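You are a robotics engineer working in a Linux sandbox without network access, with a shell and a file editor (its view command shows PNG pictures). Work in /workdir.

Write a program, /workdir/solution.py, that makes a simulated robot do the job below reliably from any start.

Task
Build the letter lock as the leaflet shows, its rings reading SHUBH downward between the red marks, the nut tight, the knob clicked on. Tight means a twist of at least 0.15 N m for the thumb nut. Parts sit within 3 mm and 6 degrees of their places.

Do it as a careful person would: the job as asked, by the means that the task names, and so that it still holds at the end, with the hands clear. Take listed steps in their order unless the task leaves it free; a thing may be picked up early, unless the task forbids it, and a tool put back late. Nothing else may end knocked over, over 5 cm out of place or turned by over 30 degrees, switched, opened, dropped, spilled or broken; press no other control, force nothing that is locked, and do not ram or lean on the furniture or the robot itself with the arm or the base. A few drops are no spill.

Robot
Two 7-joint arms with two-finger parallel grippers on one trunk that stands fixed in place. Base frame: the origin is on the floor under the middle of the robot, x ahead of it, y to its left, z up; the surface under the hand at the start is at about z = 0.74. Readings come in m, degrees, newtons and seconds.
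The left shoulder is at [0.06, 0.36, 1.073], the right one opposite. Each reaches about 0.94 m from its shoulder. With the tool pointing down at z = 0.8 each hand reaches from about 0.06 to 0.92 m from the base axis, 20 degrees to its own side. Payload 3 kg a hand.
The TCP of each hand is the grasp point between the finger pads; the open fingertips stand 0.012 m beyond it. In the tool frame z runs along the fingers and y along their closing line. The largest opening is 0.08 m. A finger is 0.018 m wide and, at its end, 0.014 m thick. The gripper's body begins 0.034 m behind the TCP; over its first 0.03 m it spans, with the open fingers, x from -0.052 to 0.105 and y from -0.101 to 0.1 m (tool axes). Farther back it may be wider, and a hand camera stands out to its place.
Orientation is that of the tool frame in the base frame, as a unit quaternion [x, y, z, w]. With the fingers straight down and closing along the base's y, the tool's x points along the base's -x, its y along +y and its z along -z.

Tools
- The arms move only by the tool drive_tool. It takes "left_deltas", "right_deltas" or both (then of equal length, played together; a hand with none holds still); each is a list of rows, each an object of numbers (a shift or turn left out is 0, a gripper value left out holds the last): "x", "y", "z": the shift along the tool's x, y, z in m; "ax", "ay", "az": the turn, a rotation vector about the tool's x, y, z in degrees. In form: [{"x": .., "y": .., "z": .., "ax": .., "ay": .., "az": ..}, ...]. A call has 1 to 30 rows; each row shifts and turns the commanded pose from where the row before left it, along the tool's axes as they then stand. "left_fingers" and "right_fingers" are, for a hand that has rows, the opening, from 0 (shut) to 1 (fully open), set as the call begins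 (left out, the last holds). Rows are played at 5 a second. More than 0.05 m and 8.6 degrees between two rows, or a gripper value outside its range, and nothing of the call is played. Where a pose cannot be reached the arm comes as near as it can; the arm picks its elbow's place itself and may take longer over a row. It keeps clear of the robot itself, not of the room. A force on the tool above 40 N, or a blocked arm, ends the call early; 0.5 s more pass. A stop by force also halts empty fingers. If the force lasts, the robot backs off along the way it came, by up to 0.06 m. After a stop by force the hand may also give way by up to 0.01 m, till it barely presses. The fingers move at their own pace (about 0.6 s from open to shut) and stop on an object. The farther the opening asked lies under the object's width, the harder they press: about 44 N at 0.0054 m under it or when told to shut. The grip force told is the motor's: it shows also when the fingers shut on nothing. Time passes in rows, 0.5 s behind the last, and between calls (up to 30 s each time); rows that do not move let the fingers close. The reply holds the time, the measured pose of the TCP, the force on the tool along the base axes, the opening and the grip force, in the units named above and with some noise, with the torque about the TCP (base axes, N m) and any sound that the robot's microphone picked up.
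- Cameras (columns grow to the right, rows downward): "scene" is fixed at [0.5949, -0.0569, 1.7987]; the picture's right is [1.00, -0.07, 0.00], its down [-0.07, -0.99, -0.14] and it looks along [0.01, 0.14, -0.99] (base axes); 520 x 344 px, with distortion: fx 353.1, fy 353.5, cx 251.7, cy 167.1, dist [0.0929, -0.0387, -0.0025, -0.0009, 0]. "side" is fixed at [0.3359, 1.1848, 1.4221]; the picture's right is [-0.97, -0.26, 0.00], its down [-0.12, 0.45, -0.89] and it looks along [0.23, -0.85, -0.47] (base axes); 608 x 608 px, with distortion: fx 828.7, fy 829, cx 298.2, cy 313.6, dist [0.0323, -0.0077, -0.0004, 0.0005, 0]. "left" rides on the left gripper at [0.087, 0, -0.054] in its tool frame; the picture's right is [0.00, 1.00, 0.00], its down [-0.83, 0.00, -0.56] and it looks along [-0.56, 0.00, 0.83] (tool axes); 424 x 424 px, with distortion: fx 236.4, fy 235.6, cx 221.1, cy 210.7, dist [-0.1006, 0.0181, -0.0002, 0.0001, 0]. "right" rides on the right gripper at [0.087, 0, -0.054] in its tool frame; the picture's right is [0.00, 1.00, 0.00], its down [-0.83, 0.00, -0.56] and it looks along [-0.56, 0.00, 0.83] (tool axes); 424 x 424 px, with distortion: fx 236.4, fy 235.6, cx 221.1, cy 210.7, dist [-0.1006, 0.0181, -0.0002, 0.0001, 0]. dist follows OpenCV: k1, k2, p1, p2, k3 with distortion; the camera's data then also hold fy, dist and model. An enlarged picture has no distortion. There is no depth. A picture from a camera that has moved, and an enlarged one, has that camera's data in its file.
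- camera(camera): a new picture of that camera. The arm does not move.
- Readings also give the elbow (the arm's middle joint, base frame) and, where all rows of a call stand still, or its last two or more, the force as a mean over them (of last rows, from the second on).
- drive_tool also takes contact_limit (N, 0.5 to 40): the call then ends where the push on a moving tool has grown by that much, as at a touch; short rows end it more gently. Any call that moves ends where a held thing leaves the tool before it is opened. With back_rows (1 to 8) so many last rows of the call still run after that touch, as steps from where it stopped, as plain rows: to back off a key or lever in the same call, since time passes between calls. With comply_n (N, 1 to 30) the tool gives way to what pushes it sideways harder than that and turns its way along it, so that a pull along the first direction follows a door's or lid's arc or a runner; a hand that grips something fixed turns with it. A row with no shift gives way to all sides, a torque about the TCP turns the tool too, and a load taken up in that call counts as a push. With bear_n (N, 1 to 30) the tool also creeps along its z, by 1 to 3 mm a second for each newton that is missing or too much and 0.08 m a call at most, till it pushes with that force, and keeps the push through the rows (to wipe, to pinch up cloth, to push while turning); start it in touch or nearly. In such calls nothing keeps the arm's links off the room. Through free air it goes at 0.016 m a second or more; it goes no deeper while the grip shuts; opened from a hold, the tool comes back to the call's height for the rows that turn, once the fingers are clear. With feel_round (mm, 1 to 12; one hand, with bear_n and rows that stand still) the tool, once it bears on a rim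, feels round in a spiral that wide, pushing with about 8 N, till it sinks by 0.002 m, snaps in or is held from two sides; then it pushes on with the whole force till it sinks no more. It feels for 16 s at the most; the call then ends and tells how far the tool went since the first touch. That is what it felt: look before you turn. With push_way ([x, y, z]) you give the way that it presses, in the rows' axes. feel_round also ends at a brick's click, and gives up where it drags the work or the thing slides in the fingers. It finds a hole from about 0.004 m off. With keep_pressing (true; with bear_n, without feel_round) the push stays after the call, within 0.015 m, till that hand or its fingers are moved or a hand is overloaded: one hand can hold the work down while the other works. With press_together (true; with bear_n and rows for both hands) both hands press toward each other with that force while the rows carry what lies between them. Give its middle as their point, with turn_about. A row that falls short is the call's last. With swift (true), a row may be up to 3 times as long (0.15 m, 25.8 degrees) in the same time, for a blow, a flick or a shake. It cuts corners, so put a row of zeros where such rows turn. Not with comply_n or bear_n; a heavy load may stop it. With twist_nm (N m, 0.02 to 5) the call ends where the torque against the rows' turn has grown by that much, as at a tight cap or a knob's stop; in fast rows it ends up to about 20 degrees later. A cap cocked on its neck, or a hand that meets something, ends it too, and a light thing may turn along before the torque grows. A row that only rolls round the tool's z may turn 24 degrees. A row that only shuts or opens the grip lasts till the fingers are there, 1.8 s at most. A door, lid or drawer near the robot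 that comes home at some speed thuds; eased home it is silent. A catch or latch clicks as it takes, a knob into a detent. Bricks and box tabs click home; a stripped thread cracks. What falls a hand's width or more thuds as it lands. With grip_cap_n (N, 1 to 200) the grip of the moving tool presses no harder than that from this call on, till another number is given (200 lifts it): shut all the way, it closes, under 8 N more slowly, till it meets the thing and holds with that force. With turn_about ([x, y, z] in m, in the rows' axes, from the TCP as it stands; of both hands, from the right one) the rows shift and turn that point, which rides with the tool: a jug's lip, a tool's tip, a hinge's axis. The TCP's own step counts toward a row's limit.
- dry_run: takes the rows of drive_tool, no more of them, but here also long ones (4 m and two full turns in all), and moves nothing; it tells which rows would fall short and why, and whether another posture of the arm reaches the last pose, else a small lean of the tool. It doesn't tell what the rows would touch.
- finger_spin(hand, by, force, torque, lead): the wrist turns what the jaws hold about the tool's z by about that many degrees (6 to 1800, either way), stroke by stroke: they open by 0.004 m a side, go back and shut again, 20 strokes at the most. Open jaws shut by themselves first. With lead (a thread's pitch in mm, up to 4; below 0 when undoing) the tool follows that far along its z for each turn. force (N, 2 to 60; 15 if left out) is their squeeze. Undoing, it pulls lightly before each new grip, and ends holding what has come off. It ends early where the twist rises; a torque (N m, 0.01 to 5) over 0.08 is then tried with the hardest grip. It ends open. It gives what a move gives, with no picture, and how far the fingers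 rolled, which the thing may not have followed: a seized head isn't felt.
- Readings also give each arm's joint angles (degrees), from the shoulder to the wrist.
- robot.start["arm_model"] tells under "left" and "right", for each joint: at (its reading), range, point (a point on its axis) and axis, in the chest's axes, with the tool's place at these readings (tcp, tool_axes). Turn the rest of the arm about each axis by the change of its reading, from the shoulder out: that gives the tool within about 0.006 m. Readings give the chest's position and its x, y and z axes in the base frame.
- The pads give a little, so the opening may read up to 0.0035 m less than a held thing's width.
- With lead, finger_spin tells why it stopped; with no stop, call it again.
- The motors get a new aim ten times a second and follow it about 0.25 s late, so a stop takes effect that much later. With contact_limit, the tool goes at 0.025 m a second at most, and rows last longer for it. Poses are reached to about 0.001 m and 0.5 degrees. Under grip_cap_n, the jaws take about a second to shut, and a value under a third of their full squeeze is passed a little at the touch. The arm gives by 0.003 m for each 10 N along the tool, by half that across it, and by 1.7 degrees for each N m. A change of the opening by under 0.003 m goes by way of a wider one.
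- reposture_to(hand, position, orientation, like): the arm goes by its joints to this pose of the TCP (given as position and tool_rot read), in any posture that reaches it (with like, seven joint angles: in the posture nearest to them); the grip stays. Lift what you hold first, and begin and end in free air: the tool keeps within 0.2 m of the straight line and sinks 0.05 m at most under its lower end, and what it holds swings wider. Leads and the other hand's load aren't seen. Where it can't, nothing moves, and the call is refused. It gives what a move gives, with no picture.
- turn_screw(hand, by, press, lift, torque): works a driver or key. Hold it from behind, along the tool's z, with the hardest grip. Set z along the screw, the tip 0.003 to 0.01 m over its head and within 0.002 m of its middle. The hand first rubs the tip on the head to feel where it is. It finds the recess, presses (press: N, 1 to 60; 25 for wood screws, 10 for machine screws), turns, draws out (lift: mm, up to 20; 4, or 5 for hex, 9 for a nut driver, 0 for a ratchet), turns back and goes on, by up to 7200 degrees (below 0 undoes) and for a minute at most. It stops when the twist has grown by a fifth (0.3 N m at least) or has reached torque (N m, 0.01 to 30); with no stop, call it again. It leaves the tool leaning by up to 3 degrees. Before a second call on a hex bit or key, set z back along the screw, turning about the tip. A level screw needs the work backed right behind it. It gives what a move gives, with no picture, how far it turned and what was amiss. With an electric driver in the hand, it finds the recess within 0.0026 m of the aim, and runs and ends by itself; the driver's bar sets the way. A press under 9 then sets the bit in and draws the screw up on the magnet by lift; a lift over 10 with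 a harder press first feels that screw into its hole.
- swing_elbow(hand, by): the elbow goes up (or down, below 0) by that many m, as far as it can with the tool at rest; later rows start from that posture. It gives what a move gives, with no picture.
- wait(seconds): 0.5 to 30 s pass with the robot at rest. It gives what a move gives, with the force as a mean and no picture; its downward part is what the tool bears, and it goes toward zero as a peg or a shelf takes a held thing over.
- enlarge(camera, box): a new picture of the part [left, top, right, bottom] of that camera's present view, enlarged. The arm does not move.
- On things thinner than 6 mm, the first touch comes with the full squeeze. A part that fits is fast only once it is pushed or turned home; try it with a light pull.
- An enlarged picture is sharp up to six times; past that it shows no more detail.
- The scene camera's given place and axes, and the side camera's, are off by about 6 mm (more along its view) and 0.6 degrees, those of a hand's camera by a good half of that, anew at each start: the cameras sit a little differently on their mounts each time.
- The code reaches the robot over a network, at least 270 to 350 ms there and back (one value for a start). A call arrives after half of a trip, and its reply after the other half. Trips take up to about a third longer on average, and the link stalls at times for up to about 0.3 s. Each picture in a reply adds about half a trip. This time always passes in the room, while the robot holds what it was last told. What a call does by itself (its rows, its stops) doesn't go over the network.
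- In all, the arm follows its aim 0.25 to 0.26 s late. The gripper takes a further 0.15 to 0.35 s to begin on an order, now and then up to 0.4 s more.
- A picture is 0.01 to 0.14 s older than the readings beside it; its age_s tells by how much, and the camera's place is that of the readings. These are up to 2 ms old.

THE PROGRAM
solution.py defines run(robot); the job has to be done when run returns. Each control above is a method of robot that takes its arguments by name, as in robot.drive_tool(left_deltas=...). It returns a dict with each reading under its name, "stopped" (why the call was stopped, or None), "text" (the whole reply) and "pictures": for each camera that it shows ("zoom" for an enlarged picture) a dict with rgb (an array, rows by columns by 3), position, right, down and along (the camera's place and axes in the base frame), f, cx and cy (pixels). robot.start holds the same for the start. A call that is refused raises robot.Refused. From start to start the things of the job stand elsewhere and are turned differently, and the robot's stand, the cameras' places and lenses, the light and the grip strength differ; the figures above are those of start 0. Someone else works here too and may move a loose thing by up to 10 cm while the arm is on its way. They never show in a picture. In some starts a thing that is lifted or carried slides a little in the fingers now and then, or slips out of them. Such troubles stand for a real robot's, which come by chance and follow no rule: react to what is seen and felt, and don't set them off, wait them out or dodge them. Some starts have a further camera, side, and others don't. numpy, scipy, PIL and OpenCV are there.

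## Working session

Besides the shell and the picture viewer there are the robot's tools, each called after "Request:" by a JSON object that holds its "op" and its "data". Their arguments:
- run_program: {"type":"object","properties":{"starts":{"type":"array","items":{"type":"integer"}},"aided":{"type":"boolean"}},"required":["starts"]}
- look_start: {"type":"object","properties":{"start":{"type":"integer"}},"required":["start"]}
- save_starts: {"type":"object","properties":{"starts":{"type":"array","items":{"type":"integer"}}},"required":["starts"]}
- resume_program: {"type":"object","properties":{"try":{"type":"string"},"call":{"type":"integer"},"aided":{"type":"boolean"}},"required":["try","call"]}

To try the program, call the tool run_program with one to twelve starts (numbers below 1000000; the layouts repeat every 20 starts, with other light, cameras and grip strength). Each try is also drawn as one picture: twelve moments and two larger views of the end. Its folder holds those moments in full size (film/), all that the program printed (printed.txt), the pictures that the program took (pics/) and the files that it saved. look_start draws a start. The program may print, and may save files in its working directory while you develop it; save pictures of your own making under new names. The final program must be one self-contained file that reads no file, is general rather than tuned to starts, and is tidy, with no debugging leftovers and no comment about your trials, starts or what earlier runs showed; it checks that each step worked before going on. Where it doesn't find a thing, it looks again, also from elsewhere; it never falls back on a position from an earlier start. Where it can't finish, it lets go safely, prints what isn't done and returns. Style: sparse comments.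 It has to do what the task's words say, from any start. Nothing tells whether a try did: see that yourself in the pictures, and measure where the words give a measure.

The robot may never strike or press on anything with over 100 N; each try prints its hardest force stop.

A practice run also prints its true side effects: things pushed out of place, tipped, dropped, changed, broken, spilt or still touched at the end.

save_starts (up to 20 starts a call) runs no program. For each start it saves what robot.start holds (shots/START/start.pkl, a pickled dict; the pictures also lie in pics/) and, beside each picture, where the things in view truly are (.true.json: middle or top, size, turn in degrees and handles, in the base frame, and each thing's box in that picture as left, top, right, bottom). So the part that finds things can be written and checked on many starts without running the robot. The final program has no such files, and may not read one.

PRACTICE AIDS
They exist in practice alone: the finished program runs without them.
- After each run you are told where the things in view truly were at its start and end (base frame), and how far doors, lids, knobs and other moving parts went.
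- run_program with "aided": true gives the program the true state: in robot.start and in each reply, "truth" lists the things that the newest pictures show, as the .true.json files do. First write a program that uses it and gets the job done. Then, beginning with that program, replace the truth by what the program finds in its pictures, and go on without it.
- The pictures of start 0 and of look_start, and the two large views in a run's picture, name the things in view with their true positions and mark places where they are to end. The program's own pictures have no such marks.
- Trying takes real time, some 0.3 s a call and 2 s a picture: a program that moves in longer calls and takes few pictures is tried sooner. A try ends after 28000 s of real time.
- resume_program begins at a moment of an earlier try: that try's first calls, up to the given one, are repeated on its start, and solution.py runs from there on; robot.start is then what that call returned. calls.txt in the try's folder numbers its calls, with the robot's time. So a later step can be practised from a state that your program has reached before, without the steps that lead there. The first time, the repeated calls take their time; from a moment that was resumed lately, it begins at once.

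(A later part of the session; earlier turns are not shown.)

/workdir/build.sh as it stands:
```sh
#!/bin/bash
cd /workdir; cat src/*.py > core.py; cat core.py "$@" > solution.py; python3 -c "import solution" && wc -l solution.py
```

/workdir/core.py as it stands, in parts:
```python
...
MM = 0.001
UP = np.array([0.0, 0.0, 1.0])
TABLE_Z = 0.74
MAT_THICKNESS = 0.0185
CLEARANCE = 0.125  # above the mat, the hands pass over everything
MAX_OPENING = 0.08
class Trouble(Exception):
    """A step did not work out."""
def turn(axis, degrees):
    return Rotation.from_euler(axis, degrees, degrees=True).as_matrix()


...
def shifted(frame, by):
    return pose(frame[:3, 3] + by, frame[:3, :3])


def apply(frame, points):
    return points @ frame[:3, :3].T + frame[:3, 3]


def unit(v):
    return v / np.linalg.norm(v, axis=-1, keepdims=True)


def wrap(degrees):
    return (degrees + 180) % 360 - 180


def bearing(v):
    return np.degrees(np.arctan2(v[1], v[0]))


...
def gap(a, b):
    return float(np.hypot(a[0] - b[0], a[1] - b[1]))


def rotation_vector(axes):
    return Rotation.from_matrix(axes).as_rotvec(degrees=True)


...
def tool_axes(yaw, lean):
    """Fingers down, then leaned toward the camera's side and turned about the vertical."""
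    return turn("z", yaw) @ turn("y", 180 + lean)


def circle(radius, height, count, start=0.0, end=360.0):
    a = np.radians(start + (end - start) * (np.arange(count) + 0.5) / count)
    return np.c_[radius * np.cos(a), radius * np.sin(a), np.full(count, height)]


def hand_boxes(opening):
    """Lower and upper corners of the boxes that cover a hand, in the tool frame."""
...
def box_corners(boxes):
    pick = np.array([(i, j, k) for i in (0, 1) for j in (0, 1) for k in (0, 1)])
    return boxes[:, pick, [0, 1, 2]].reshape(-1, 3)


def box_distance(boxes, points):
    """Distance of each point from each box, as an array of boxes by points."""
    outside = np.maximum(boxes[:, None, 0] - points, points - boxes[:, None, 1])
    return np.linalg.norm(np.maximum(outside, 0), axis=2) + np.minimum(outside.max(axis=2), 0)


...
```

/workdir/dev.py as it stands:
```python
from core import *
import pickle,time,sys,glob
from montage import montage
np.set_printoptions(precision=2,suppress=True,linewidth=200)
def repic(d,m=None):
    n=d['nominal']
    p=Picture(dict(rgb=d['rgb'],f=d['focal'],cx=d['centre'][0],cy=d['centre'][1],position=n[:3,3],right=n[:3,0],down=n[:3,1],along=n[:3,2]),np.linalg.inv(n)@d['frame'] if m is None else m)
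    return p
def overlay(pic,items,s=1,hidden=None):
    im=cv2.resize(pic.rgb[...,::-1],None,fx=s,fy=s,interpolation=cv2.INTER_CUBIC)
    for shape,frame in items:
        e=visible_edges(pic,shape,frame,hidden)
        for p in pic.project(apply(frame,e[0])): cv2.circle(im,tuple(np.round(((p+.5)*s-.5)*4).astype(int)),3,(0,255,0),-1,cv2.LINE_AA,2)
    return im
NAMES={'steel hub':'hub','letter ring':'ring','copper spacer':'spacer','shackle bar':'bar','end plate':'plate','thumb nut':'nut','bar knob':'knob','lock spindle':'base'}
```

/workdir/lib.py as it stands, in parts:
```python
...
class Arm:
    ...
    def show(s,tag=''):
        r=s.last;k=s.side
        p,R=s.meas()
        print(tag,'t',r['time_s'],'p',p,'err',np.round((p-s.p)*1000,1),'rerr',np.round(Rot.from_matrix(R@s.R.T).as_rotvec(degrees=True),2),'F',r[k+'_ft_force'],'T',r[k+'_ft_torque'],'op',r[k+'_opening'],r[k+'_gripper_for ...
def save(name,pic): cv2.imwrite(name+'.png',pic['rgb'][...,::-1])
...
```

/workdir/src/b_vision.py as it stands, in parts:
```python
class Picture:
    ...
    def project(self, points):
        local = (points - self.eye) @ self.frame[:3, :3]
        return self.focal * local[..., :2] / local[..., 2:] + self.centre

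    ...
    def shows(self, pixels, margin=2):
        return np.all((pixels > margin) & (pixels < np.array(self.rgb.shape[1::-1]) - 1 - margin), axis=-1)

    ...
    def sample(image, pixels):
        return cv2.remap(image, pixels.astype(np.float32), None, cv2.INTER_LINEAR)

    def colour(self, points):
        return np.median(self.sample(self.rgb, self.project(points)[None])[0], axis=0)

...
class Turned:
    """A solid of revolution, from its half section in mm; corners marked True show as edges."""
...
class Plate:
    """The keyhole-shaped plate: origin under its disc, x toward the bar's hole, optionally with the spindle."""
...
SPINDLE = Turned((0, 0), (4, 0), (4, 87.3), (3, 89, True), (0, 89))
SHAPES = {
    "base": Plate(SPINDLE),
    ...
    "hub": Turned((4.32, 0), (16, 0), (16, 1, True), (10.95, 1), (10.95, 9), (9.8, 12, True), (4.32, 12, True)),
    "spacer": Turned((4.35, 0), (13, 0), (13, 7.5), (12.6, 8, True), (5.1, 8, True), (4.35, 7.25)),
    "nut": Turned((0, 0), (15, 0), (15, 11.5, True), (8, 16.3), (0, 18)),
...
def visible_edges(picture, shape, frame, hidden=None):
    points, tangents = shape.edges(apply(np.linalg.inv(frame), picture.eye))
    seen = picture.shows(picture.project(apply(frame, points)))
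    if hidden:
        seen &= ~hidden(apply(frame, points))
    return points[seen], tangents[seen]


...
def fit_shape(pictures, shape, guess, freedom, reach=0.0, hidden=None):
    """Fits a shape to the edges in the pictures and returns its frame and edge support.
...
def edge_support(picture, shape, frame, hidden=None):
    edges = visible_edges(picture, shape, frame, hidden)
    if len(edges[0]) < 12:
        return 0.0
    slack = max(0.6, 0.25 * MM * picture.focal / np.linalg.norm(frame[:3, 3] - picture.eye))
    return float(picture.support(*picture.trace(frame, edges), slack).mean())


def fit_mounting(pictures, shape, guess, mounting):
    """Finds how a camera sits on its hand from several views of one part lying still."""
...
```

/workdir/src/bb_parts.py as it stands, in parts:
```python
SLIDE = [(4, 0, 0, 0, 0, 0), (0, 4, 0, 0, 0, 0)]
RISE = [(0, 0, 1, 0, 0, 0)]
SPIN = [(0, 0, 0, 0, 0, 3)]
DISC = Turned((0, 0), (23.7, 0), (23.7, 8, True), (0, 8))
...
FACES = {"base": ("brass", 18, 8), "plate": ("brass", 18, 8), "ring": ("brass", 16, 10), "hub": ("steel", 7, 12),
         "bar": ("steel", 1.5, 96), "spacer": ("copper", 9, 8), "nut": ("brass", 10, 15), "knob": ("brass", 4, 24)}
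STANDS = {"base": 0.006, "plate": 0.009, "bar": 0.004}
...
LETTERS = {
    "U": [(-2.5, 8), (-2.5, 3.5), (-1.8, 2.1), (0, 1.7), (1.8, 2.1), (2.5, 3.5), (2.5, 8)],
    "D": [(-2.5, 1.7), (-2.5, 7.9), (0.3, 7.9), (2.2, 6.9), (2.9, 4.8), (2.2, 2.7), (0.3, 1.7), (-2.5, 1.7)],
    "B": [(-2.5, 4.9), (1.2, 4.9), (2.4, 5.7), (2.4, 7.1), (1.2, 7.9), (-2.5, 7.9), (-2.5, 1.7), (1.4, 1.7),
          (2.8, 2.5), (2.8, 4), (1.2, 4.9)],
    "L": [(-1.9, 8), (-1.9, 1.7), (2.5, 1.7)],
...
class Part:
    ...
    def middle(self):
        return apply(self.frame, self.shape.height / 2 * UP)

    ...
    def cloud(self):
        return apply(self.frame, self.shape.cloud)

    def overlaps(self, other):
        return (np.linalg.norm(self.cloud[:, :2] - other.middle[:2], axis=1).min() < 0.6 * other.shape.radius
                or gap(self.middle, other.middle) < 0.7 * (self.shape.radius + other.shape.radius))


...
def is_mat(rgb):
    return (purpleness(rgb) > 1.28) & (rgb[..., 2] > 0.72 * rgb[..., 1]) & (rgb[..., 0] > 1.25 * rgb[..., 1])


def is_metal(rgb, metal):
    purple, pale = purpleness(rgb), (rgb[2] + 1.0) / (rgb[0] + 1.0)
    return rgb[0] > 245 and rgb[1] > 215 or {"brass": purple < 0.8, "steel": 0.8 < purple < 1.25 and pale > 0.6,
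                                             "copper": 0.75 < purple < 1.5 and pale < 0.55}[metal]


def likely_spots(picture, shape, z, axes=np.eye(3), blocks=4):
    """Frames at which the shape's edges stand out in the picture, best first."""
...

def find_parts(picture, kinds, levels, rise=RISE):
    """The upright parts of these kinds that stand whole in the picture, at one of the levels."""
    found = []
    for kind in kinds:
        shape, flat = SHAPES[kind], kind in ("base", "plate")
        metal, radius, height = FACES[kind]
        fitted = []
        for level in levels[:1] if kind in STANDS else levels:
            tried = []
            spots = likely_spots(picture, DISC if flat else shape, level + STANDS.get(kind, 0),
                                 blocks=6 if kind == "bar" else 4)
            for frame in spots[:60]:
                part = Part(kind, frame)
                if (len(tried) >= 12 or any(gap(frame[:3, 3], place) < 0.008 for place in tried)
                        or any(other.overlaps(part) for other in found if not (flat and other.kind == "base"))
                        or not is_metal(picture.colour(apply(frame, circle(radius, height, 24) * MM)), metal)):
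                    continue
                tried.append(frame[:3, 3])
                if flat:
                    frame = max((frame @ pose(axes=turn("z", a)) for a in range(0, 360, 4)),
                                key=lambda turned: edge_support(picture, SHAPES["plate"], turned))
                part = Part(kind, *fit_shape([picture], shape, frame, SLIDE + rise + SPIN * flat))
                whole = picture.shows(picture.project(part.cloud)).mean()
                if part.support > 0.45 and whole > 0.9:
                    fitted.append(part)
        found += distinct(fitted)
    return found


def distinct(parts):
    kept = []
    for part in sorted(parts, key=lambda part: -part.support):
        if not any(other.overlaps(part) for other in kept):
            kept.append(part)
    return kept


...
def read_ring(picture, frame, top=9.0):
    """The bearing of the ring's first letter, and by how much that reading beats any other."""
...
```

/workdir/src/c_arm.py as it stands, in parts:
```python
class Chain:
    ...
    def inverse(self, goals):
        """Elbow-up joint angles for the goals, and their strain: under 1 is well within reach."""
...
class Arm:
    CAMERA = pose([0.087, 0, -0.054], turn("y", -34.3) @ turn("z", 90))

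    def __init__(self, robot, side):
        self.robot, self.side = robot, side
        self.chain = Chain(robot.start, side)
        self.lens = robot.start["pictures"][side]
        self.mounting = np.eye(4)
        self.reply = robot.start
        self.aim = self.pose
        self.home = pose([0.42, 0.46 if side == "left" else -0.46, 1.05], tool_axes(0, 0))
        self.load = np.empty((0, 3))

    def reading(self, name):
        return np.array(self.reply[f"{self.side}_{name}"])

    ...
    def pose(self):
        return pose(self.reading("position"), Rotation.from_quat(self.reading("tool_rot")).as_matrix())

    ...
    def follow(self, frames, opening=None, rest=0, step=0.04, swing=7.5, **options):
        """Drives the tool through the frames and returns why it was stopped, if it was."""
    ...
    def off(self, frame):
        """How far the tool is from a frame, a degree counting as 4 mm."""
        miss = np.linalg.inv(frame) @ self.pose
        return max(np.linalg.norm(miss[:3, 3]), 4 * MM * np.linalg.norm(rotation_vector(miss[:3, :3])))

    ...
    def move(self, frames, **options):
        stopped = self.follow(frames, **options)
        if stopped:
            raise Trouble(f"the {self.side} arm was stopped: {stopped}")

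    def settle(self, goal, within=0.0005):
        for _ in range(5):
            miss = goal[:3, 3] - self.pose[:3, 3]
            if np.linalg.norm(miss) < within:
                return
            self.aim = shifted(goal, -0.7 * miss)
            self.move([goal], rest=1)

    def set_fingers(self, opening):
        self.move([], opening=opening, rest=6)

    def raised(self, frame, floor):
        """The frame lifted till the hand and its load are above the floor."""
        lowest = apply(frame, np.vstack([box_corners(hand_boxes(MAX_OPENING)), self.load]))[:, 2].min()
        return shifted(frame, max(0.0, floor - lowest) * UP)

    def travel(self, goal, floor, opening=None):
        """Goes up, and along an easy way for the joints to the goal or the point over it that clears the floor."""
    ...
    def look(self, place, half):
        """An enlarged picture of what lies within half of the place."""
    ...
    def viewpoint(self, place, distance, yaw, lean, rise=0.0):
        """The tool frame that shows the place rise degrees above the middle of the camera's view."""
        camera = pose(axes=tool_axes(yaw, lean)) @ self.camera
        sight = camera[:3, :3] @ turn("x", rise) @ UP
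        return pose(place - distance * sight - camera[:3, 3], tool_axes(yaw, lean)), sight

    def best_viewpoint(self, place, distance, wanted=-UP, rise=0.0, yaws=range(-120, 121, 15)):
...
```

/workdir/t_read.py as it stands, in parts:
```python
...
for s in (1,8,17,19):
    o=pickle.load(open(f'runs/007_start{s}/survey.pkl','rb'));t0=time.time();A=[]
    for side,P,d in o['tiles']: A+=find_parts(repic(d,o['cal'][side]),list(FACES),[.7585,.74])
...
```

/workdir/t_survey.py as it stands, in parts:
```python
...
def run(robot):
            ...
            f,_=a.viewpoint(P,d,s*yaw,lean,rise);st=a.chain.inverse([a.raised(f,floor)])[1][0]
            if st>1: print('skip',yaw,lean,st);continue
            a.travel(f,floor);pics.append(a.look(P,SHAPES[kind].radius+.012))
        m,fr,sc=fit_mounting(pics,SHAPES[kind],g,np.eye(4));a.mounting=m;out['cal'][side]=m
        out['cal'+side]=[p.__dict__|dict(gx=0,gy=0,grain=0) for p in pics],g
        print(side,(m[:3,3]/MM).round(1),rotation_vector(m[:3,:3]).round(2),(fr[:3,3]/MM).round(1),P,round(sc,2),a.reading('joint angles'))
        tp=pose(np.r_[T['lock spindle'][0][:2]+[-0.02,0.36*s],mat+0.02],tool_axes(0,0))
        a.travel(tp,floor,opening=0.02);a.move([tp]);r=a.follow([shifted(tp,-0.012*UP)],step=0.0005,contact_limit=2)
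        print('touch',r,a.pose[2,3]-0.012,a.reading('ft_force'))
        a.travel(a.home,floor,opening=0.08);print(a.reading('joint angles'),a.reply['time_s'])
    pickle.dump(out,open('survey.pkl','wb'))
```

View /workdir/v/a.png

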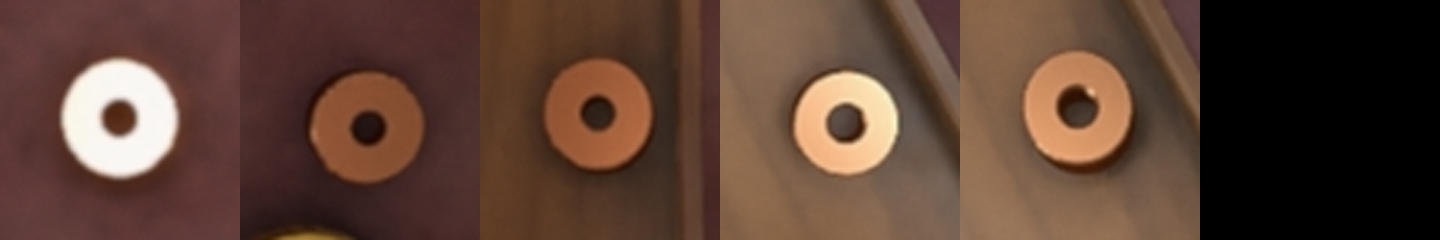

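```bash
cd /workdir
python3 - <<'E'
import re
p='src/b_vision.py';s=open(p).read()
s=s.replace('''"spacer": Turned((4.35, 0), (13, 0), (13, 7.5), (12.6, 8, True), (5.1, 8, True), (4.35, 7.25)),''','''"spacer": Turned((5.1, 0), (13, 0), (13, 7.5), (12.8, 8, True), (4.5, 8, True), (4.35, 0.75)),''')
s=s.replace('''SHAPES = {''','''TIP = Turned((0, 0), (4, 0), (4, 6.3, True), (2.9, 8, True), (0, 8))
SHAPES = {''')
open(p,'w').write(s)
p='src/bb_parts.py';s=open(p).read()
a=s.index('def find_parts');b=s.index('def distinct')
s=s[:a]+'''def find_parts(picture, kinds, levels, allowed):
    """The upright parts of these kinds that stand in the picture at one of the levels, in allowed places."""
    found = []
    for kind in kinds:
        shape, flat = SHAPES[kind], kind in ("base", "plate")
        metal, radius, height = FACES[kind]
        fitted = []
        for level in levels + ([levels[0] + STANDS[kind]] if kind in STANDS else []):
            tried = []
            for frame in likely_spots(picture, DISC if flat else shape, level, blocks=6 if kind == "bar" else 4)[:80]:
                part = Part(kind, frame)
                if (len(tried) >= 12 or any(gap(frame[:3, 3], place) < 0.008 for place in tried) or not allowed(part)
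                        or any(other.overlaps(part) for other in found if not (flat and other.kind == "base"))
                        or not is_metal(picture.colour(apply(frame, circle(radius, height, 24) * MM)), metal)):
                    continue
                tried.append(frame[:3, 3])
                if flat:
                    frame = max((frame @ pose(axes=turn("z", a)) for a in range(0, 360, 4)),
                                key=lambda turned: edge_support(picture, SHAPES["plate"], turned))
                part = Part(kind, *fit_shape([picture], shape, frame, SLIDE + RISE + SPIN * flat))
                whole = picture.shows(picture.project(part.cloud)).mean()
                if part.support > 0.42 and whole > (0.6 if flat else 0.9):
                    part.frame[2, 3], part.support = level, part.support * whole
                    fitted.append(part)
        found += distinct(fitted)
    return distinct(found)


'''+s[b:]
s=s.replace('RISE = [(0, 0, 1, 0, 0, 0)]','RISE = [(0, 0, 0.4, 0, 0, 0)]')
open(p,'w').write(s)
E
cat > src/d_bench.py <<'E'
def grid(half_x, half_y, z, step=0.006):
    return np.array([(x, y, z) for x in np.linspace(-half_x, half_x, int(2 * half_x / step) + 2)
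                     for y in np.linspace(-half_y, half_y, int(2 * half_y / step) + 2)])


class Bench:
    """What is known of the mat and of the things on it."""
    NEST = grid(0.058, 0.04, 0.0085) + [0.018, 0, 0]
    HOLDERS = {"bar": grid(0.017, 0.017, 0.007), "plate": grid(0.04, 0.02, 0) + [0.018, 0, 0]}

    def __init__(self):
        self.mat_z = TABLE_Z + MAT_THICKNESS
        self.mat, self.mat_half = None, None
        self.base = None
        self.loose, self.built, self.holders = [], [], {}

    @property
    def floor(self):
        return self.mat_z + CLEARANCE

    @property
    def levels(self):
        return [self.mat_z, self.mat_z - MAT_THICKNESS]

    def find_mat(self, pictures):
        step, corner = 0.003, np.array([0.3, -0.75])
        places = np.dstack([*(np.indices((270, 500)) * step + corner[:, None, None]), np.full((270, 500), self.mat_z)])
        mask = np.zeros(places.shape[:2], np.uint8)
        for picture in pictures:
            pixels = picture.project(places)
            mask |= picture.shows(pixels) & is_mat(picture.sample(cv2.blur(picture.rgb, (5, 5)), pixels))
        _, labels, stats, _ = cv2.connectedComponentsWithStats(cv2.morphologyEx(mask, cv2.MORPH_OPEN, np.ones((5, 5))))
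        if len(stats) < 2 or stats[1:, cv2.CC_STAT_AREA].max() * step ** 2 < 0.05:
            raise Trouble("the mat was not found")
        cells = np.argwhere(labels == 1 + stats[1:, cv2.CC_STAT_AREA].argmax()) * step + corner
        skew = (cv2.minAreaRect(cells.astype(np.float32))[2] + 45) % 90 - 45
        axes = turn("z", skew)
        low, high = np.percentile(cells @ axes[:2, :2], [0.3, 99.7], axis=0)
        self.mat, self.mat_half = pose(axes @ np.r_[(low + high) / 2, 0], axes), (high - low) / 2 + step / 2

    def inside_mat(self, points):
        return (self.mat_half - np.abs(apply(np.linalg.inv(self.mat), points)[..., :2])).min(axis=-1)

    def level(self, points):
        return np.where(self.inside_mat(points) > 0, *self.levels)

    def before_leaflet(self, points):
        """Distance from the plane in which the leaflet leans back behind the mat."""
        local = apply(np.linalg.inv(self.mat), points) - [self.mat_half[0] + 0.06, 0, self.levels[1]]
        return local @ [-np.cos(np.radians(30)), 0, np.sin(np.radians(30))]

    def allows(self, part):
        foot = part.frame[:3, 3]
        on_mat = foot[2] > np.mean(self.levels)
        if part.kind == "base" and abs(foot[2] - self.mat_z - STANDS["base"]) > 0.001:
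            return False
        return (self.inside_mat(foot) * (1 if on_mat else -1) > -0.008 and self.before_leaflet(foot) > 0
                and not (self.base and gap(foot, apply(self.base.frame, [0.018, 0, 0])) < 0.045))

    def update(self, picture, kinds):
        """Takes over the parts that the picture shows and forgets those that it should show."""
        found = find_parts(picture, kinds, self.levels, self.allows)
        self.loose = found + [old for old in self.loose
                              if not picture.shows(picture.project(old.cloud), 8).all()
                              and not any(new.overlaps(old) for new in found)]
        return found

    def obstacles(self, ignored):
        rim = grid(*self.mat_half, self.mat_z)
        rim = rim[np.isclose(np.abs(rim[:, :2]), self.mat_half).any(axis=1)]
        clouds = [part.cloud for part in self.loose + self.built + [self.base] if part is not ignored]
        return np.vstack(clouds + list(self.holders.values()) + [apply(self.mat, rim), apply(self.base.frame, self.NEST)])

    def clearance(self, tools, opening, ignored=None):
        """How far the hand keeps from everything at each tool frame; the fingertips may come close from above."""
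        boxes, points = hand_boxes(opening), self.obstacles(ignored)
        points = points[np.linalg.norm(points - tools[0][:3, 3], axis=1) < 0.16]
        corners, tips, room = box_corners(boxes), np.arange(8 * len(boxes)) < 16, []
        for tool in tools:
            placed = apply(tool, corners)
            distances = box_distance(boxes, apply(np.linalg.inv(tool), points[points[:, 2] > placed[:, 2].min() - 0.0005]))
            room.append(min(distances.min(initial=1), self.before_leaflet(placed).min(),
                            (placed[:, 2] - self.level(placed) + 0.02 * tips).min()))
        return np.array(room)

    def free_spots(self, part):
        """Frames on the mat with room round them, the roomiest near the lock first."""
        points = self.obstacles(part)
        spots = apply(self.mat, grid(*(self.mat_half - 0.04), self.mat_z, 0.02))
        room = np.array([np.linalg.norm(points[:, :2] - spot[:2], axis=1).min() for spot in spots])
        room -= np.linalg.norm(part.shape.cloud[:, :2], axis=1).max()
        merit = np.minimum(room, 0.045) - 0.1 * np.linalg.norm(spots - self.base.frame[:3, 3] + [0.1, 0, 0], axis=1)
        chosen = []
        for index in np.argsort(-merit):
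            if room[index] > 0.015 and all(gap(spots[index], other) > 0.05 for other in chosen):
                chosen.append(spots[index])
        return [pose(spot) for spot in chosen[:10]]


E
cat > src/e_job.py <<'E'
WORD = "SHUBH"
NUT_TWIST = 0.25
# For each part: its width between the pads, the fingertips' height over its foot and their place along it.
GRIPS = {"hub": (0.0219, 0.0026, 0), "ring": (0.044, 0.0016, 0), "spacer": (0.026, 0.0014, 0), "bar": (0.013, 0.055, 0),
         "plate": (0.028, 0.0012, 0.034), "nut": (0.0304, 0.0026, 0), "knob": (0.017, 0.003, 0)}
SPARE = 0.012
YAWS = np.arange(-180, 180, 5)
LEANS = (0, 15, 30, 40)
TIP_HEIGHT = 0.097


class Step:
    """A part's place on the base: its seat, and the height at which it starts to enter."""

    def __init__(self, kind, height, mouth=TIP_HEIGHT, along=0.0, letter=None, leans=LEANS):
        self.kind, self.letter, self.leans, self.depth = kind, letter, leans, mouth - height
        self.seat = pose([along, 0, height], turn("z", -90 if letter else 0))

    def __str__(self):
        return f"ring {self.letter}" if self.letter else self.kind


def leaflet():
    steps = []
    for level, letter in enumerate(reversed(WORD)):
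        foot = Plate.height + level * SHAPES["hub"].height
        steps += [Step("hub", foot), Step("ring", foot + 0.001, foot + 0.012, letter=letter)]
    return steps + [Step("spacer", 0.068), Step("bar", 0.001, 0.008, Plate.span), Step("plate", 0.076),
                    Step("nut", 0.094, leans=(0,)), Step("knob", 0.084, along=Plate.span)]


def grip_frame(kind, frame, yaw, lean):
    """The tool frame that holds a part, with yaw counted from the part's own x."""
    _, height, along = GRIPS[kind]
    depth = 0.009 * abs(np.sin(np.radians(lean))) + 0.012 * np.cos(np.radians(lean))
    return frame @ pose([along, 0, height + depth], tool_axes(yaw, lean))


class Plan:
    """One way to carry a part: the arm, its tool at the pick and the part's frame at the end."""

    def __init__(self, arm, part, yaw, lean, goal, cost):
        self.arm, self.part, self.yaw, self.lean, self.goal, self.cost = arm, part, yaw, lean, goal, cost

    @property
    def tool(self):
        return grip_frame(self.part.kind, self.part.frame, self.yaw, self.lean)


class Job:
    def __init__(self, robot):
        self.robot, self.bench = robot, Bench()
        self.arms = [Arm(robot, "left"), Arm(robot, "right")]
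        self.steps = leaflet()

    # Looking

    def use(self, arm):
        for other in self.arms:
            if other is not arm and other.off(other.home) > 0.02:
                other.travel(other.home, self.bench.floor)
        return arm

    def nearer(self, place):
        return min(self.arms, key=lambda arm: gap(place, arm.chain.points[0]))

    def overview(self, place, distance=0.30, half=0.125, **options):
        arm = self.use(self.nearer(place))
        arm.travel(arm.best_viewpoint(place, distance, rise=8, **options), self.bench.floor)
        return arm, arm.look(place, half)

    def side_view(self, arm, place, half, distance=0.19):
        """A picture of the place from aslant."""
        wanted = unit(unit((place - arm.chain.points[0]) * [1, 1, 0]) - UP)
        self.use(arm).travel(arm.best_viewpoint(place, distance, wanted, rise=-10), self.bench.floor)
        return arm.look(place, half)

    def survey(self, xs=(0.55, 0.78), ys=(0.42, 0.21, 0.0, -0.21, -0.42)):
        return [self.overview(np.array([x, y, self.bench.mat_z]), 0.34, 0.15, yaws=(-90, 0, 90))
                for row, y in enumerate(ys) for x in (xs[::-1] if row % 2 else xs)]

    def map_parts(self, views, kinds):
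        for arm, picture in views:
            picture.mount(arm.mounting)
        if not self.bench.base:
            self.bench.find_mat([picture for _, picture in views])
        self.bench.loose = distinct([part for _, picture in views
                                     for part in find_parts(picture, kinds, self.bench.levels, self.bench.allows)])
        note("map", sorted((p.kind, round(p.support, 2)) for p in self.bench.loose))  #D

    def calibrate(self, arm):
        """Finds how the arm's camera is mounted from views all round a hub or ring; returns the mat's height."""
        side = np.sign(arm.home[1, 3])
        parts = sorted(self.bench.loose, key=lambda part: gap(part.middle, [0.55, 0.2 * side]))
        for part in [part for part in parts if part.frame[2, 3] == self.bench.mat_z][:4]:
            pictures = []
            for yaw, lean, distance, rise in ((-70, 0, 0.22, 0), (-70, 30, 0.22, 0), (0, 10, 0.34, 25), (0, -10, 0.22, -20),
                                              (70, 0, 0.22, 0), (85, 40, 0.2, -15), (85, 40, 0.33, 20)):
                tool = arm.viewpoint(part.middle, distance, side * yaw, lean, rise)[0]
                if arm.chain.inverse([arm.raised(tool, self.bench.floor)])[1][0] < 1:
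                    self.use(arm).travel(tool, self.bench.floor)
                    pictures.append(arm.look(part.middle, part.shape.radius + 0.016))
            if len(pictures) >= 5:
                mounting, frame, support = fit_mounting(pictures, part.shape, part.frame, arm.mounting)
                note("cal", arm.side, mounting[:3, 3] / MM, rotation_vector(mounting[:3, :3]), frame[:3, 3] / MM, support)  #D
                if support > 0.5:
                    arm.mounting = mounting
                    return frame[2, 3]
        raise Trouble(f"the {arm.side} camera could not be calibrated")

    def find_base(self):
        for rough in [part for part in self.bench.loose if part.kind in ("base", "plate")]:
            arm, above = self.overview(rough.middle, 0.26, 0.07)
            for part in find_parts(above, ["base", "plate"], self.bench.levels, self.bench.allows):
                aslant = self.side_view(arm, part.middle + 0.04 * UP, 0.07, 0.26)
                guess = shifted(part.frame, (self.bench.mat_z + STANDS["base"] - part.frame[2, 3]) * UP)
                frame, support = fit_shape([above, aslant], SHAPES["base"], guess, SLIDE + RISE + SPIN)
                spindle = edge_support(aslant, SPINDLE, shifted(frame, Plate.height * UP))
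                note("base", frame[:3, 3] / MM, bearing(frame[:3, 0]), support, spindle)  #D
                if support > 0.5 and spindle > 0.3:
                    self.bench.base = Part("base", pose([*frame[:2, 3], guess[2, 3]], frame[:3, :3]))
                    self.bench.loose = [part for part in self.bench.loose if self.bench.allows(part)]
                    return
        raise Trouble("the spindle was not found")

    def prepare(self):
        self.use(None)
        views = self.survey()
        self.map_parts(views, ["ring", "hub"])
        self.bench.mat_z = np.mean([self.calibrate(arm) for arm in self.arms[::-1]])
        self.map_parts(views, list(FACES))
        self.find_base()

    def locate(self, kind):
        """A loose part of this kind, as a fresh picture shows it."""
        kinds = [kind for kind in FACES if kind != "base"]
        for search in range(3):
            known = [part for part in self.bench.loose if part.kind == kind]
            for old in sorted(known, key=lambda part: part.middle[0] + 0.3 * abs(part.middle[1])):
                found = [part for part in self.bench.update(self.overview(old.middle)[1], kinds) if part.kind == kind]
                if found:
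                    return min(found, key=lambda part: gap(part.middle, old.middle))
            if search < 2:
                self.map_parts(self.survey(), kinds)
        raise Trouble(f"no {kind} was found")

    def read(self, arm, part, letter):
        """Turns the ring's frame so that its x points to the letter."""
        picture = self.side_view(arm, part.middle, 0.034)
        frame, support = fit_shape([picture], part.shape, part.frame, SLIDE + RISE, reach=0.004)
        first, margin = read_ring(picture, frame)
        note("read", first, margin, support)  #D
        if support < 0.5 or margin < 0.05:
            raise Trouble("the ring could not be read")
        part.frame = pose(part.frame[:3, 3], turn("z", first + 45 * list(LETTERS).index(letter)))

    # Planning

    def grip_costs(self, kind, frame, leans, ignored=None):
        """How awkward each grip on a part at this frame is, by arm, lean and yaw."""
        tools = np.array([grip_frame(kind, frame, yaw, lean) for lean in leans for yaw in YAWS])
        room = self.bench.clearance(tools, GRIPS[kind][0] + SPARE, ignored)
        cost = np.where(room > 0.0025, 150 * np.maximum(0.012 - room, 0), np.inf)
        if kind == "plate":
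            cost[np.tile(YAWS % 180 != 0, len(leans))] = np.inf
        costs, free = np.tile(cost, (2, 1)), np.isfinite(cost)
        for arm, row in zip(self.arms, costs if free.any() else []):
            strain = np.maximum(*(arm.chain.inverse(frames)[1] for frames in
                                  (tools[free], [arm.raised(tool, self.bench.floor) for tool in tools[free]])))
            row[free] += np.where(strain < 1, 3 * strain, np.inf)
        return costs.reshape(2, len(leans), len(YAWS))

    def plan(self, part, goal, leans, keep_yaw, source=None):
        """The easiest way to carry the part to the goal frame with one grip, if there is one."""
        turned = np.abs(wrap(YAWS[None] - YAWS[:, None]))
        if not keep_yaw:
            extra = 0.002 * np.abs(wrap(YAWS[None] + bearing(goal[:3, 0]) - YAWS[:, None] - bearing(part.frame[:3, 0])))
        else:
            extra = np.where(turned == 0, 0, np.inf if part.kind == "plate" else 3 + 0.01 * turned)
        pick = self.grip_costs(part.kind, part.frame, leans, source or part)
        total = pick[..., None] + self.grip_costs(part.kind, goal, leans, source or part)[..., None, :] + extra
        if not np.isfinite(total.min()):
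            return None
        arm, lean, start, end = np.unravel_index(total.argmin(), total.shape)
        return Plan(self.arms[arm], part, YAWS[start], leans[lean], goal @ pose(axes=turn("z", YAWS[end] - YAWS[start])),
                    total.min())

    def plan_relay(self, part, seat, step):
        """A way to carry the part to a free spot from which it can go to its seat."""
        for spot in self.bench.free_spots(part):
            spot = pose(spot[:3, 3], seat[:3, :3])
            if self.plan(Part(part.kind, spot), seat, step.leans, part.kind == "plate", part):
                plan = self.plan(part, spot, (-15, 0, 15, 30, 40, 47), part.kind == "plate")
                if plan:
                    return plan
        raise Trouble(f"the {part.kind} cannot be reached")

    # Handling

    def pick(self, plan):
        arm, part = self.use(plan.arm), plan.part
        width, flat = GRIPS[part.kind][0], part.kind == "plate"
        arm.travel(plan.tool, self.bench.floor, opening=width + SPARE)
        arm.move([shifted(plan.tool, 0.035 * UP)], step=0.02, rest=1)
        picture = arm.look(part.middle + (part.shape.height / 2 - 0.005) * UP, 0.07 if flat else part.shape.radius + 0.018)
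        frame, support = fit_shape([picture], part.shape, part.frame, SLIDE + RISE + SPIN * flat, reach=0.008)
        note("pick", part.kind, arm.side, plan.yaw + bearing(part.frame[:3, 0]), plan.lean, (frame - part.frame)[:3, 3] / MM, support)  #D
        if support < 0.45:
            raise Trouble(f"the {part.kind} is no longer where it was seen")
        part.frame = pose([*frame[:2, 3], part.frame[2, 3]], frame[:3, :3])
        tool = plan.tool
        arm.move([shifted(tool, 0.025 * UP)])
        if arm.follow([shifted(tool, 0.003 * UP)], step=0.003, contact_limit=4) or arm.follow([tool], step=0.001, rest=1, contact_limit=4):
            raise Trouble(f"the fingers met something on their way to the {part.kind}")
        arm.settle(tool)
        held = np.linalg.inv(arm.pose) @ part.frame
        held[1, 3] = 0
        arm.set_fingers(0)
        note("grip", arm.opening / MM, arm.reading("gripper_force"), arm.reading("ft_force"))  #D
        if not -0.004 < arm.opening - width < 0.002:
            raise Trouble(f"the grip on the {part.kind} failed")
        self.bench.loose.remove(part)
        if part.frame[2, 3] > self.bench.mat_z + 0.002:
            self.bench.holders[part.kind] = apply(part.frame, Bench.HOLDERS[part.kind])
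        arm.held = Part(part.kind, held)
        arm.move([shifted(arm.aim, 0.02 * UP)], step=0.004)

    def check_hold(self, arm, picture):
        """Measures where the part now sits between the fingers."""
        held, tool, to_tool = arm.held, arm.pose, np.linalg.inv(arm.pose)
        x, y, z = tool[:3, :3].T
        freedom = [(*(3 * x), 0, 0, 0), (*(0.5 * y), 0, 0, 0), (*(2 * z), 0, 0, 0), (0, 0, 0, *(2 * y))]
        half = GRIPS[held.kind][0] / 2

        def behind_fingers(points):
            local = apply(to_tool, points)
            return (np.abs(local[:, 1]) > half - 0.001) & (local[:, 0] < 0.014) & (local[:, 0] > -0.03)

        frame, support = fit_shape([picture], held.shape, tool @ held.frame, freedom, 0.005, behind_fingers)
        note("hold", (frame - tool @ held.frame)[:3, 3] / MM, rotation_vector(frame[:3, :3] @ (tool @ held.frame)[:3, :3].T), support)  #D
        show(picture, [(held.shape, frame)])  #D
        if support < 0.45:
            raise Trouble(f"the {held.kind} has shifted in the fingers")
        held.frame = to_tool @ frame

    def lower(self, arm, tool, depth):
        """Slides the held part from just over the mouth down to its seat; returns how far short it stopped."""
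        stages = [(depth - 0.004, 0.0005, 4), (0.002, 0.003, 6), (-0.002, 0.0004, 2.5)]
        for height, step, limit in stages if depth > 0.006 else stages[2:]:
            stopped = arm.follow([shifted(tool, height * UP)], step=step, contact_limit=limit)
            note("lower", (arm.pose - tool)[:3, 3] / MM, arm.reading("ft_force"), stopped)  #D
            if stopped:
                break
        return arm.pose[2, 3] - tool[2, 3]

    def release(self, arm):
        kind, arm.held = arm.held.kind, None
        arm.set_fingers(GRIPS[kind][0] + SPARE)
        arm.move([shifted(arm.aim, 0.015 * UP)], step=0.005)

    def put_down(self, arm, goal):
        kind, tool = arm.held.kind, goal @ np.linalg.inv(arm.held.frame)
        arm.travel(tool, self.bench.floor)
        arm.move([shifted(tool, 0.03 * UP)], step=0.02)
        arm.follow([shifted(tool, 0.004 * UP)], step=0.003, contact_limit=4) or self.lower(arm, tool, 0)
        self.release(arm)
        self.bench.loose.append(Part(kind, goal))

    def mount(self, arm, step, seat):
        bench, kind = self.bench, step.kind
        tip = shifted(seat, (bench.base.frame[2, 3] + TIP_HEIGHT - TIP.height - seat[2, 3]) * UP)
        tool = seat @ np.linalg.inv(arm.held.frame)
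        back = -unit(tool[:3, 0] * [1, 1, 0]) * (arm.held.shape.radius + 0.012)
        arm.travel(shifted(tool, back), tip[2, 3] + 0.022)
        centre = apply(arm.pose @ arm.held.frame, arm.held.shape.height / 2 * UP)
        picture = arm.look(centre - 0.25 * back, 0.075 if kind == "plate" else arm.held.shape.radius + 0.024)
        self.check_hold(arm, picture)
        if kind not in ("bar", "plate"):
            frame, support = fit_shape([picture], TIP, tip, SLIDE, reach=0.002)
            note("tip", (frame - tip)[:3, 3] / MM, support)  #D
            show(picture, [(TIP, frame)])  #D
            if support > 0.5 and gap(frame[:3, 3], tip[:3, 3]) < 0.003:
                seat = shifted(seat, frame[:3, 3] - tip[:3, 3])
        tool = seat @ np.linalg.inv(arm.held.frame)
        over = shifted(tool, max(tip[2, 3] + 0.016 - seat[2, 3], step.depth + 0.008) * UP)
        arm.move([shifted(tool, (arm.aim[2, 3] - tool[2, 3]) * UP), over], step=0.01, rest=1)
        mouth = shifted(tool, (step.depth + 0.002) * UP)
        if arm.follow([mouth], step=0.003, contact_limit=4):
            raise Trouble(f"the {step} met something on its way down")
        arm.settle(mouth, 0.0003)
        short = self.lower(arm, tool, step.depth)
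        if short > 0.003 and kind != "knob":
            raise Trouble(f"the {step} stopped {short / MM:.0f} mm over its seat")
        return tool

    def fit(self, step):
        seat = self.bench.base.frame @ step.seat
        for _ in range(3):
            part = self.locate(step.kind)
            if step.letter:
                self.read(self.nearer(part.middle), part, step.letter)
            plan = self.plan(part, seat, step.leans, step.kind in ("ring", "plate"))
            if plan:
                break
            plan = self.plan_relay(part, seat, step)
            self.pick(plan)
            self.put_down(plan.arm, plan.goal)
        else:
            raise Trouble(f"the {step} could not be brought within reach")
        self.pick(plan)
        self.mount(plan.arm, step, plan.goal)
        self.release(plan.arm)
        placed = Part(step.kind, plan.goal)
        self.bench.built.append(placed)
        picture = self.side_view(plan.arm, placed.middle, 0.07 if step.kind in ("bar", "plate") else 0.034)
        frame, support = fit_shape([picture], placed.shape, placed.frame, SLIDE + RISE)
        note("seated", (frame - placed.frame)[:3, 3] / MM, support)  #D
        show(picture, [(placed.shape, frame)])  #D
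        if step.letter:  #D
            first, margin = read_ring(picture, frame)  #D
            note("letter", wrap(first + 45 * list(LETTERS).index(step.letter) - bearing(seat[:3, 0])), wrap(bearing(plan.goal[:3, 0]) - bearing(seat[:3, 0])), margin)  #D


E
python3 - <<'E'
p='/workdir/src/c_arm.py';s=open(p).read()
s=s.replace("        self.load = np.empty((0, 3))\n","        self.held = None\n")
s=s.replace('''        lowest = apply(frame, np.vstack([box_corners(hand_boxes(MAX_OPENING)), self.load]))[:, 2].min()
''','''        lowest = apply(frame, np.vstack([self.CORNERS] + ([self.held.cloud] if self.held else [])))[:, 2].min()
''')
s=s.replace('''turn("z", 90))

    def __init__(self, robot, side):''','''turn("z", 90))
    CORNERS = box_corners(hand_boxes(MAX_OPENING))

    def __init__(self, robot, side):''')
open(p,'w').write(s)
E
cat > devtail.py <<'E'
import pickle, base64, zlib, time, sys
np.set_printoptions(precision=1, suppress=True, linewidth=200)
LOG = []
class Proxy:
    def __init__(s, robot): s.r = robot; s.n = 0; s.start = robot.start; s.Refused = robot.Refused; s.t = 0; s.last = robot.start
    def __getattr__(s, name):
        f = getattr(s.r, name)
        def call(**k):
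            s.n += 1; out = f(**k); s.t = out.get('time_s', s.t); s.last = out
            if out.get('stopped') or 'sound' in out.get('text', ''):
                LOG.append(f"   [{s.n} {name}] {out.get('stopped')} " + ' '.join(l for l in out['text'].splitlines() if 'sound' in l))
            return out
        return call
PX = None
def note(*a):
    LOG.append(f"{PX.n:4d} {PX.t:6.1f} " + ' '.join(f"{x:.2f}" if isinstance(x, (float, np.floating)) else str(x) for x in a))
    open('log.txt', 'w').write('\n'.join(LOG) + '\n')
SHOWN = []
def show(pic, items):
    im = pic.rgb[..., ::-1].copy()
    for shape, frame in items:
        for p in pic.project(apply(frame, visible_edges(pic, shape, frame)[0])):
            cv2.circle(im, tuple(np.round(p * 4).astype(int)), 3, (0, 255, 0), -1, cv2.LINE_AA, 2)
    cv2.imwrite(f'fit_{PX.n:04d}_{len(SHOWN):03d}.jpg', im); SHOWN.append(1)
    pickle.dump(({k: v for k, v in pic.__dict__.items() if k not in ('gx', 'gy', 'grain')}, [f for _, f in items]), open(f'fit_{PX.n:04d}.pkl', 'wb'))
def snapshot(job, index):
    b = job.bench
    P = lambda parts: [(p.kind, p.frame, p.support) for p in parts]
    st = dict(index=index, n=PX.n, bench={k: v for k, v in b.__dict__.items() if k not in ('base', 'loose', 'built')}, base=P([b.base]), loose=P(b.loose), built=P(b.built),
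              arms=[dict(mounting=a.mounting, aim=a.aim, reply={k: v for k, v in a.reply.items() if k.startswith(a.side)}) for a in job.arms],
              start={k: (v if k != 'pictures' else {s: dict(v[s], rgb=np.zeros((424, 424, 0))) for s in ('left', 'right')}) for k, v in PX.start.items() if k in ('arm_model', 'pictures', 'chest position', 'chest axes')})
    pickle.dump(st, open(f'state_{index:02d}.pkl', 'wb')); note('== step', index, job.steps[index] if index < len(job.steps) else 'end', 'call', PX.n)
def begin(robot):
    global PX
    PX = Proxy(robot)
    if not STATE: return Job(PX), None
    st = pickle.loads(zlib.decompress(base64.b64decode(STATE)))
    PX.start = dict(robot.start, **st['start'], **st['arms'][0]['reply'], **st['arms'][1]['reply']); PX.n = st['n']
    job = Job(PX); b = job.bench; b.__dict__.update(st['bench'])
    b.base = Part(*st['base'][0]); b.loose = [Part(*p) for p in st['loose']]; b.built = [Part(*p) for p in st['built']]
    for a, d in zip(job.arms, st['arms']): a.__dict__.update(d)
    return job, st['index']
def run(robot):
    job, first = begin(robot)
    try:
        if first is None: job.prepare(); first = 0
        for index in range(first, min(LAST, len(job.steps))):
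            snapshot(job, index); job.fit(job.steps[index])
        snapshot(job, index + 1)
    except Exception as e:
        import traceback; note(traceback.format_exc()); print(repr(e))
    print(PX.n, PX.t)
E
cat > mk.sh <<'E'
#!/bin/bash
# mk.sh LAST [state.pkl] : dev build
cd /workdir; python3 - "$@" <<'P' > /tmp/cfg.py
import sys,zlib,base64
print("LAST =",sys.argv[1])
print("STATE =",repr(base64.b64encode(zlib.compress(open(sys.argv[2],'rb').read())).decode()) if len(sys.argv)>2 else None)
P
./build.sh /tmp/cfg.py devtail.py
E
chmod +x mk.sh; ./mk.sh 4
cat > t_map.py <<'E'
from dev import *
for s in (1,8,17,19):
    o=pickle.load(open(f'runs/007_start{s}/survey.pkl','rb'));t0=time.time()
    pics=[repic(d,o['cal'][side]) for side,P,d in o['tiles']]
    b=Bench();b.find_mat(pics);sp=[t for t in o['truth'] if t['name']=='lock spindle'][0]['centre']
    print(s,(b.mat[:2,3]-sp[:2])*1000,b.mat_half*1000,bearing(b.mat[:3,0]))
    A=distinct([p for pic in pics for p in find_parts(pic,list(FACES),b.levels,b.allows)])
    print(s,round(time.time()-t0),sorted((p.kind,round(p.support,2),round(p.frame[2,3]*1000)) for p in A))
E
python3 t_map.py
```

```text
1134 solution.py
1 [21.  4.] [154.5 424.5] 0.0
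1 18 [('bar', np.float64(0.42), 762), ('bar', np.float64(0.72), 758), ('base', np.float64(0.79), 764), ('hub', np.float64(0.56), 758), ('hub', np.float64(0.58), 758), ('hub', np.float64(0.62), 758), ('hub', np.float64(0.62), 758), ('hub', np.float64(0.68), 758), ('knob', np.float64(0.52), 758), ('nut', np.float64(0.81), 758), ('plate', np.float64(0.61), 758), ('ring', np.float64(0.5), 758), ('ring', np.float64(0.53), 758), ('ring', np.float64(0.54), 758), ('ring', np.float64(0.56), 758), ('ring', np.float64(0.59), 758), ('spacer', np.float64(0.64), 758)]
8 [19.5  2.5] [153. 423.] 0.0
8 19 [('bar', np.float64(0.54), 762), ('base', np.float64(0.55), 764), ('hub', np.float64(0.6), 758), ('hub', np.float64(0.62), 758), ('hub', np.float64(0.62), 758), ('hub', np.float64(0.68), 758), ('hub', np.float64(0.73), 758), ('knob', np.float64(0.64), 758), ('nut', np.float64(0.83), 758), ('plate', np.float64(0.7), 768), ('ring', np.float64(0.44), 758), ('ring', np.float64(0.49), 758), ('ring', np.float64(0.59), 758), ('ring', np.float64(0.7), 758), ('ring', np.float64(0.75), 758), ('spacer', np.float64(0.74), 758)]
17 [20.5  3.5] [153. 423.] 0.0
17 18 [('bar', np.float64(0.72), 758), ('base', np.float64(0.8), 764), ('hub', np.float64(0.6), 758), ('hub', np.float64(0.63), 758), ('hub', np.float64(0.64), 758), ('hub', np.float64(0.66), 758), ('hub', np.float64(0.7), 758), ('knob', np.float64(0.58), 758), ('nut', np.float64(0.8), 758), ('plate', np.float64(0.73), 768), ('ring', np.float64(0.62), 758), ('ring', np.float64(0.62), 758), ('ring', np.float64(0.62), 758), ('ring', np.float64(0.63), 758), ('ring', np.float64(0.68), 758), ('spacer', np.float64(0.74), 740)]
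19 [19.5  4.5] [153. 423.] 0.0
19 20 [('bar', np.float64(0.64), 758), ('base', np.float64(0.68), 764), ('hub', np.float64(0.65), 758), ('hub', np.float64(0.66), 758), ('hub', np.float64(0.69), 758), ('hub', np.float64(0.7), 758), ('hub', np.float64(0.78), 758), ('knob', np.float64(0.62), 758), ('nut', np.float64(0.79), 758), ('plate', np.float64(0.76), 768), ('ring', np.float64(0.61), 758), ('ring', np.float64(0.62), 758), ('ring', np.float64(0.64), 758), ('ring', np.float64(0.73), 758), ('ring', np.float64(0.74), 758), ('spacer', np.float64(0.82), 740)]
```

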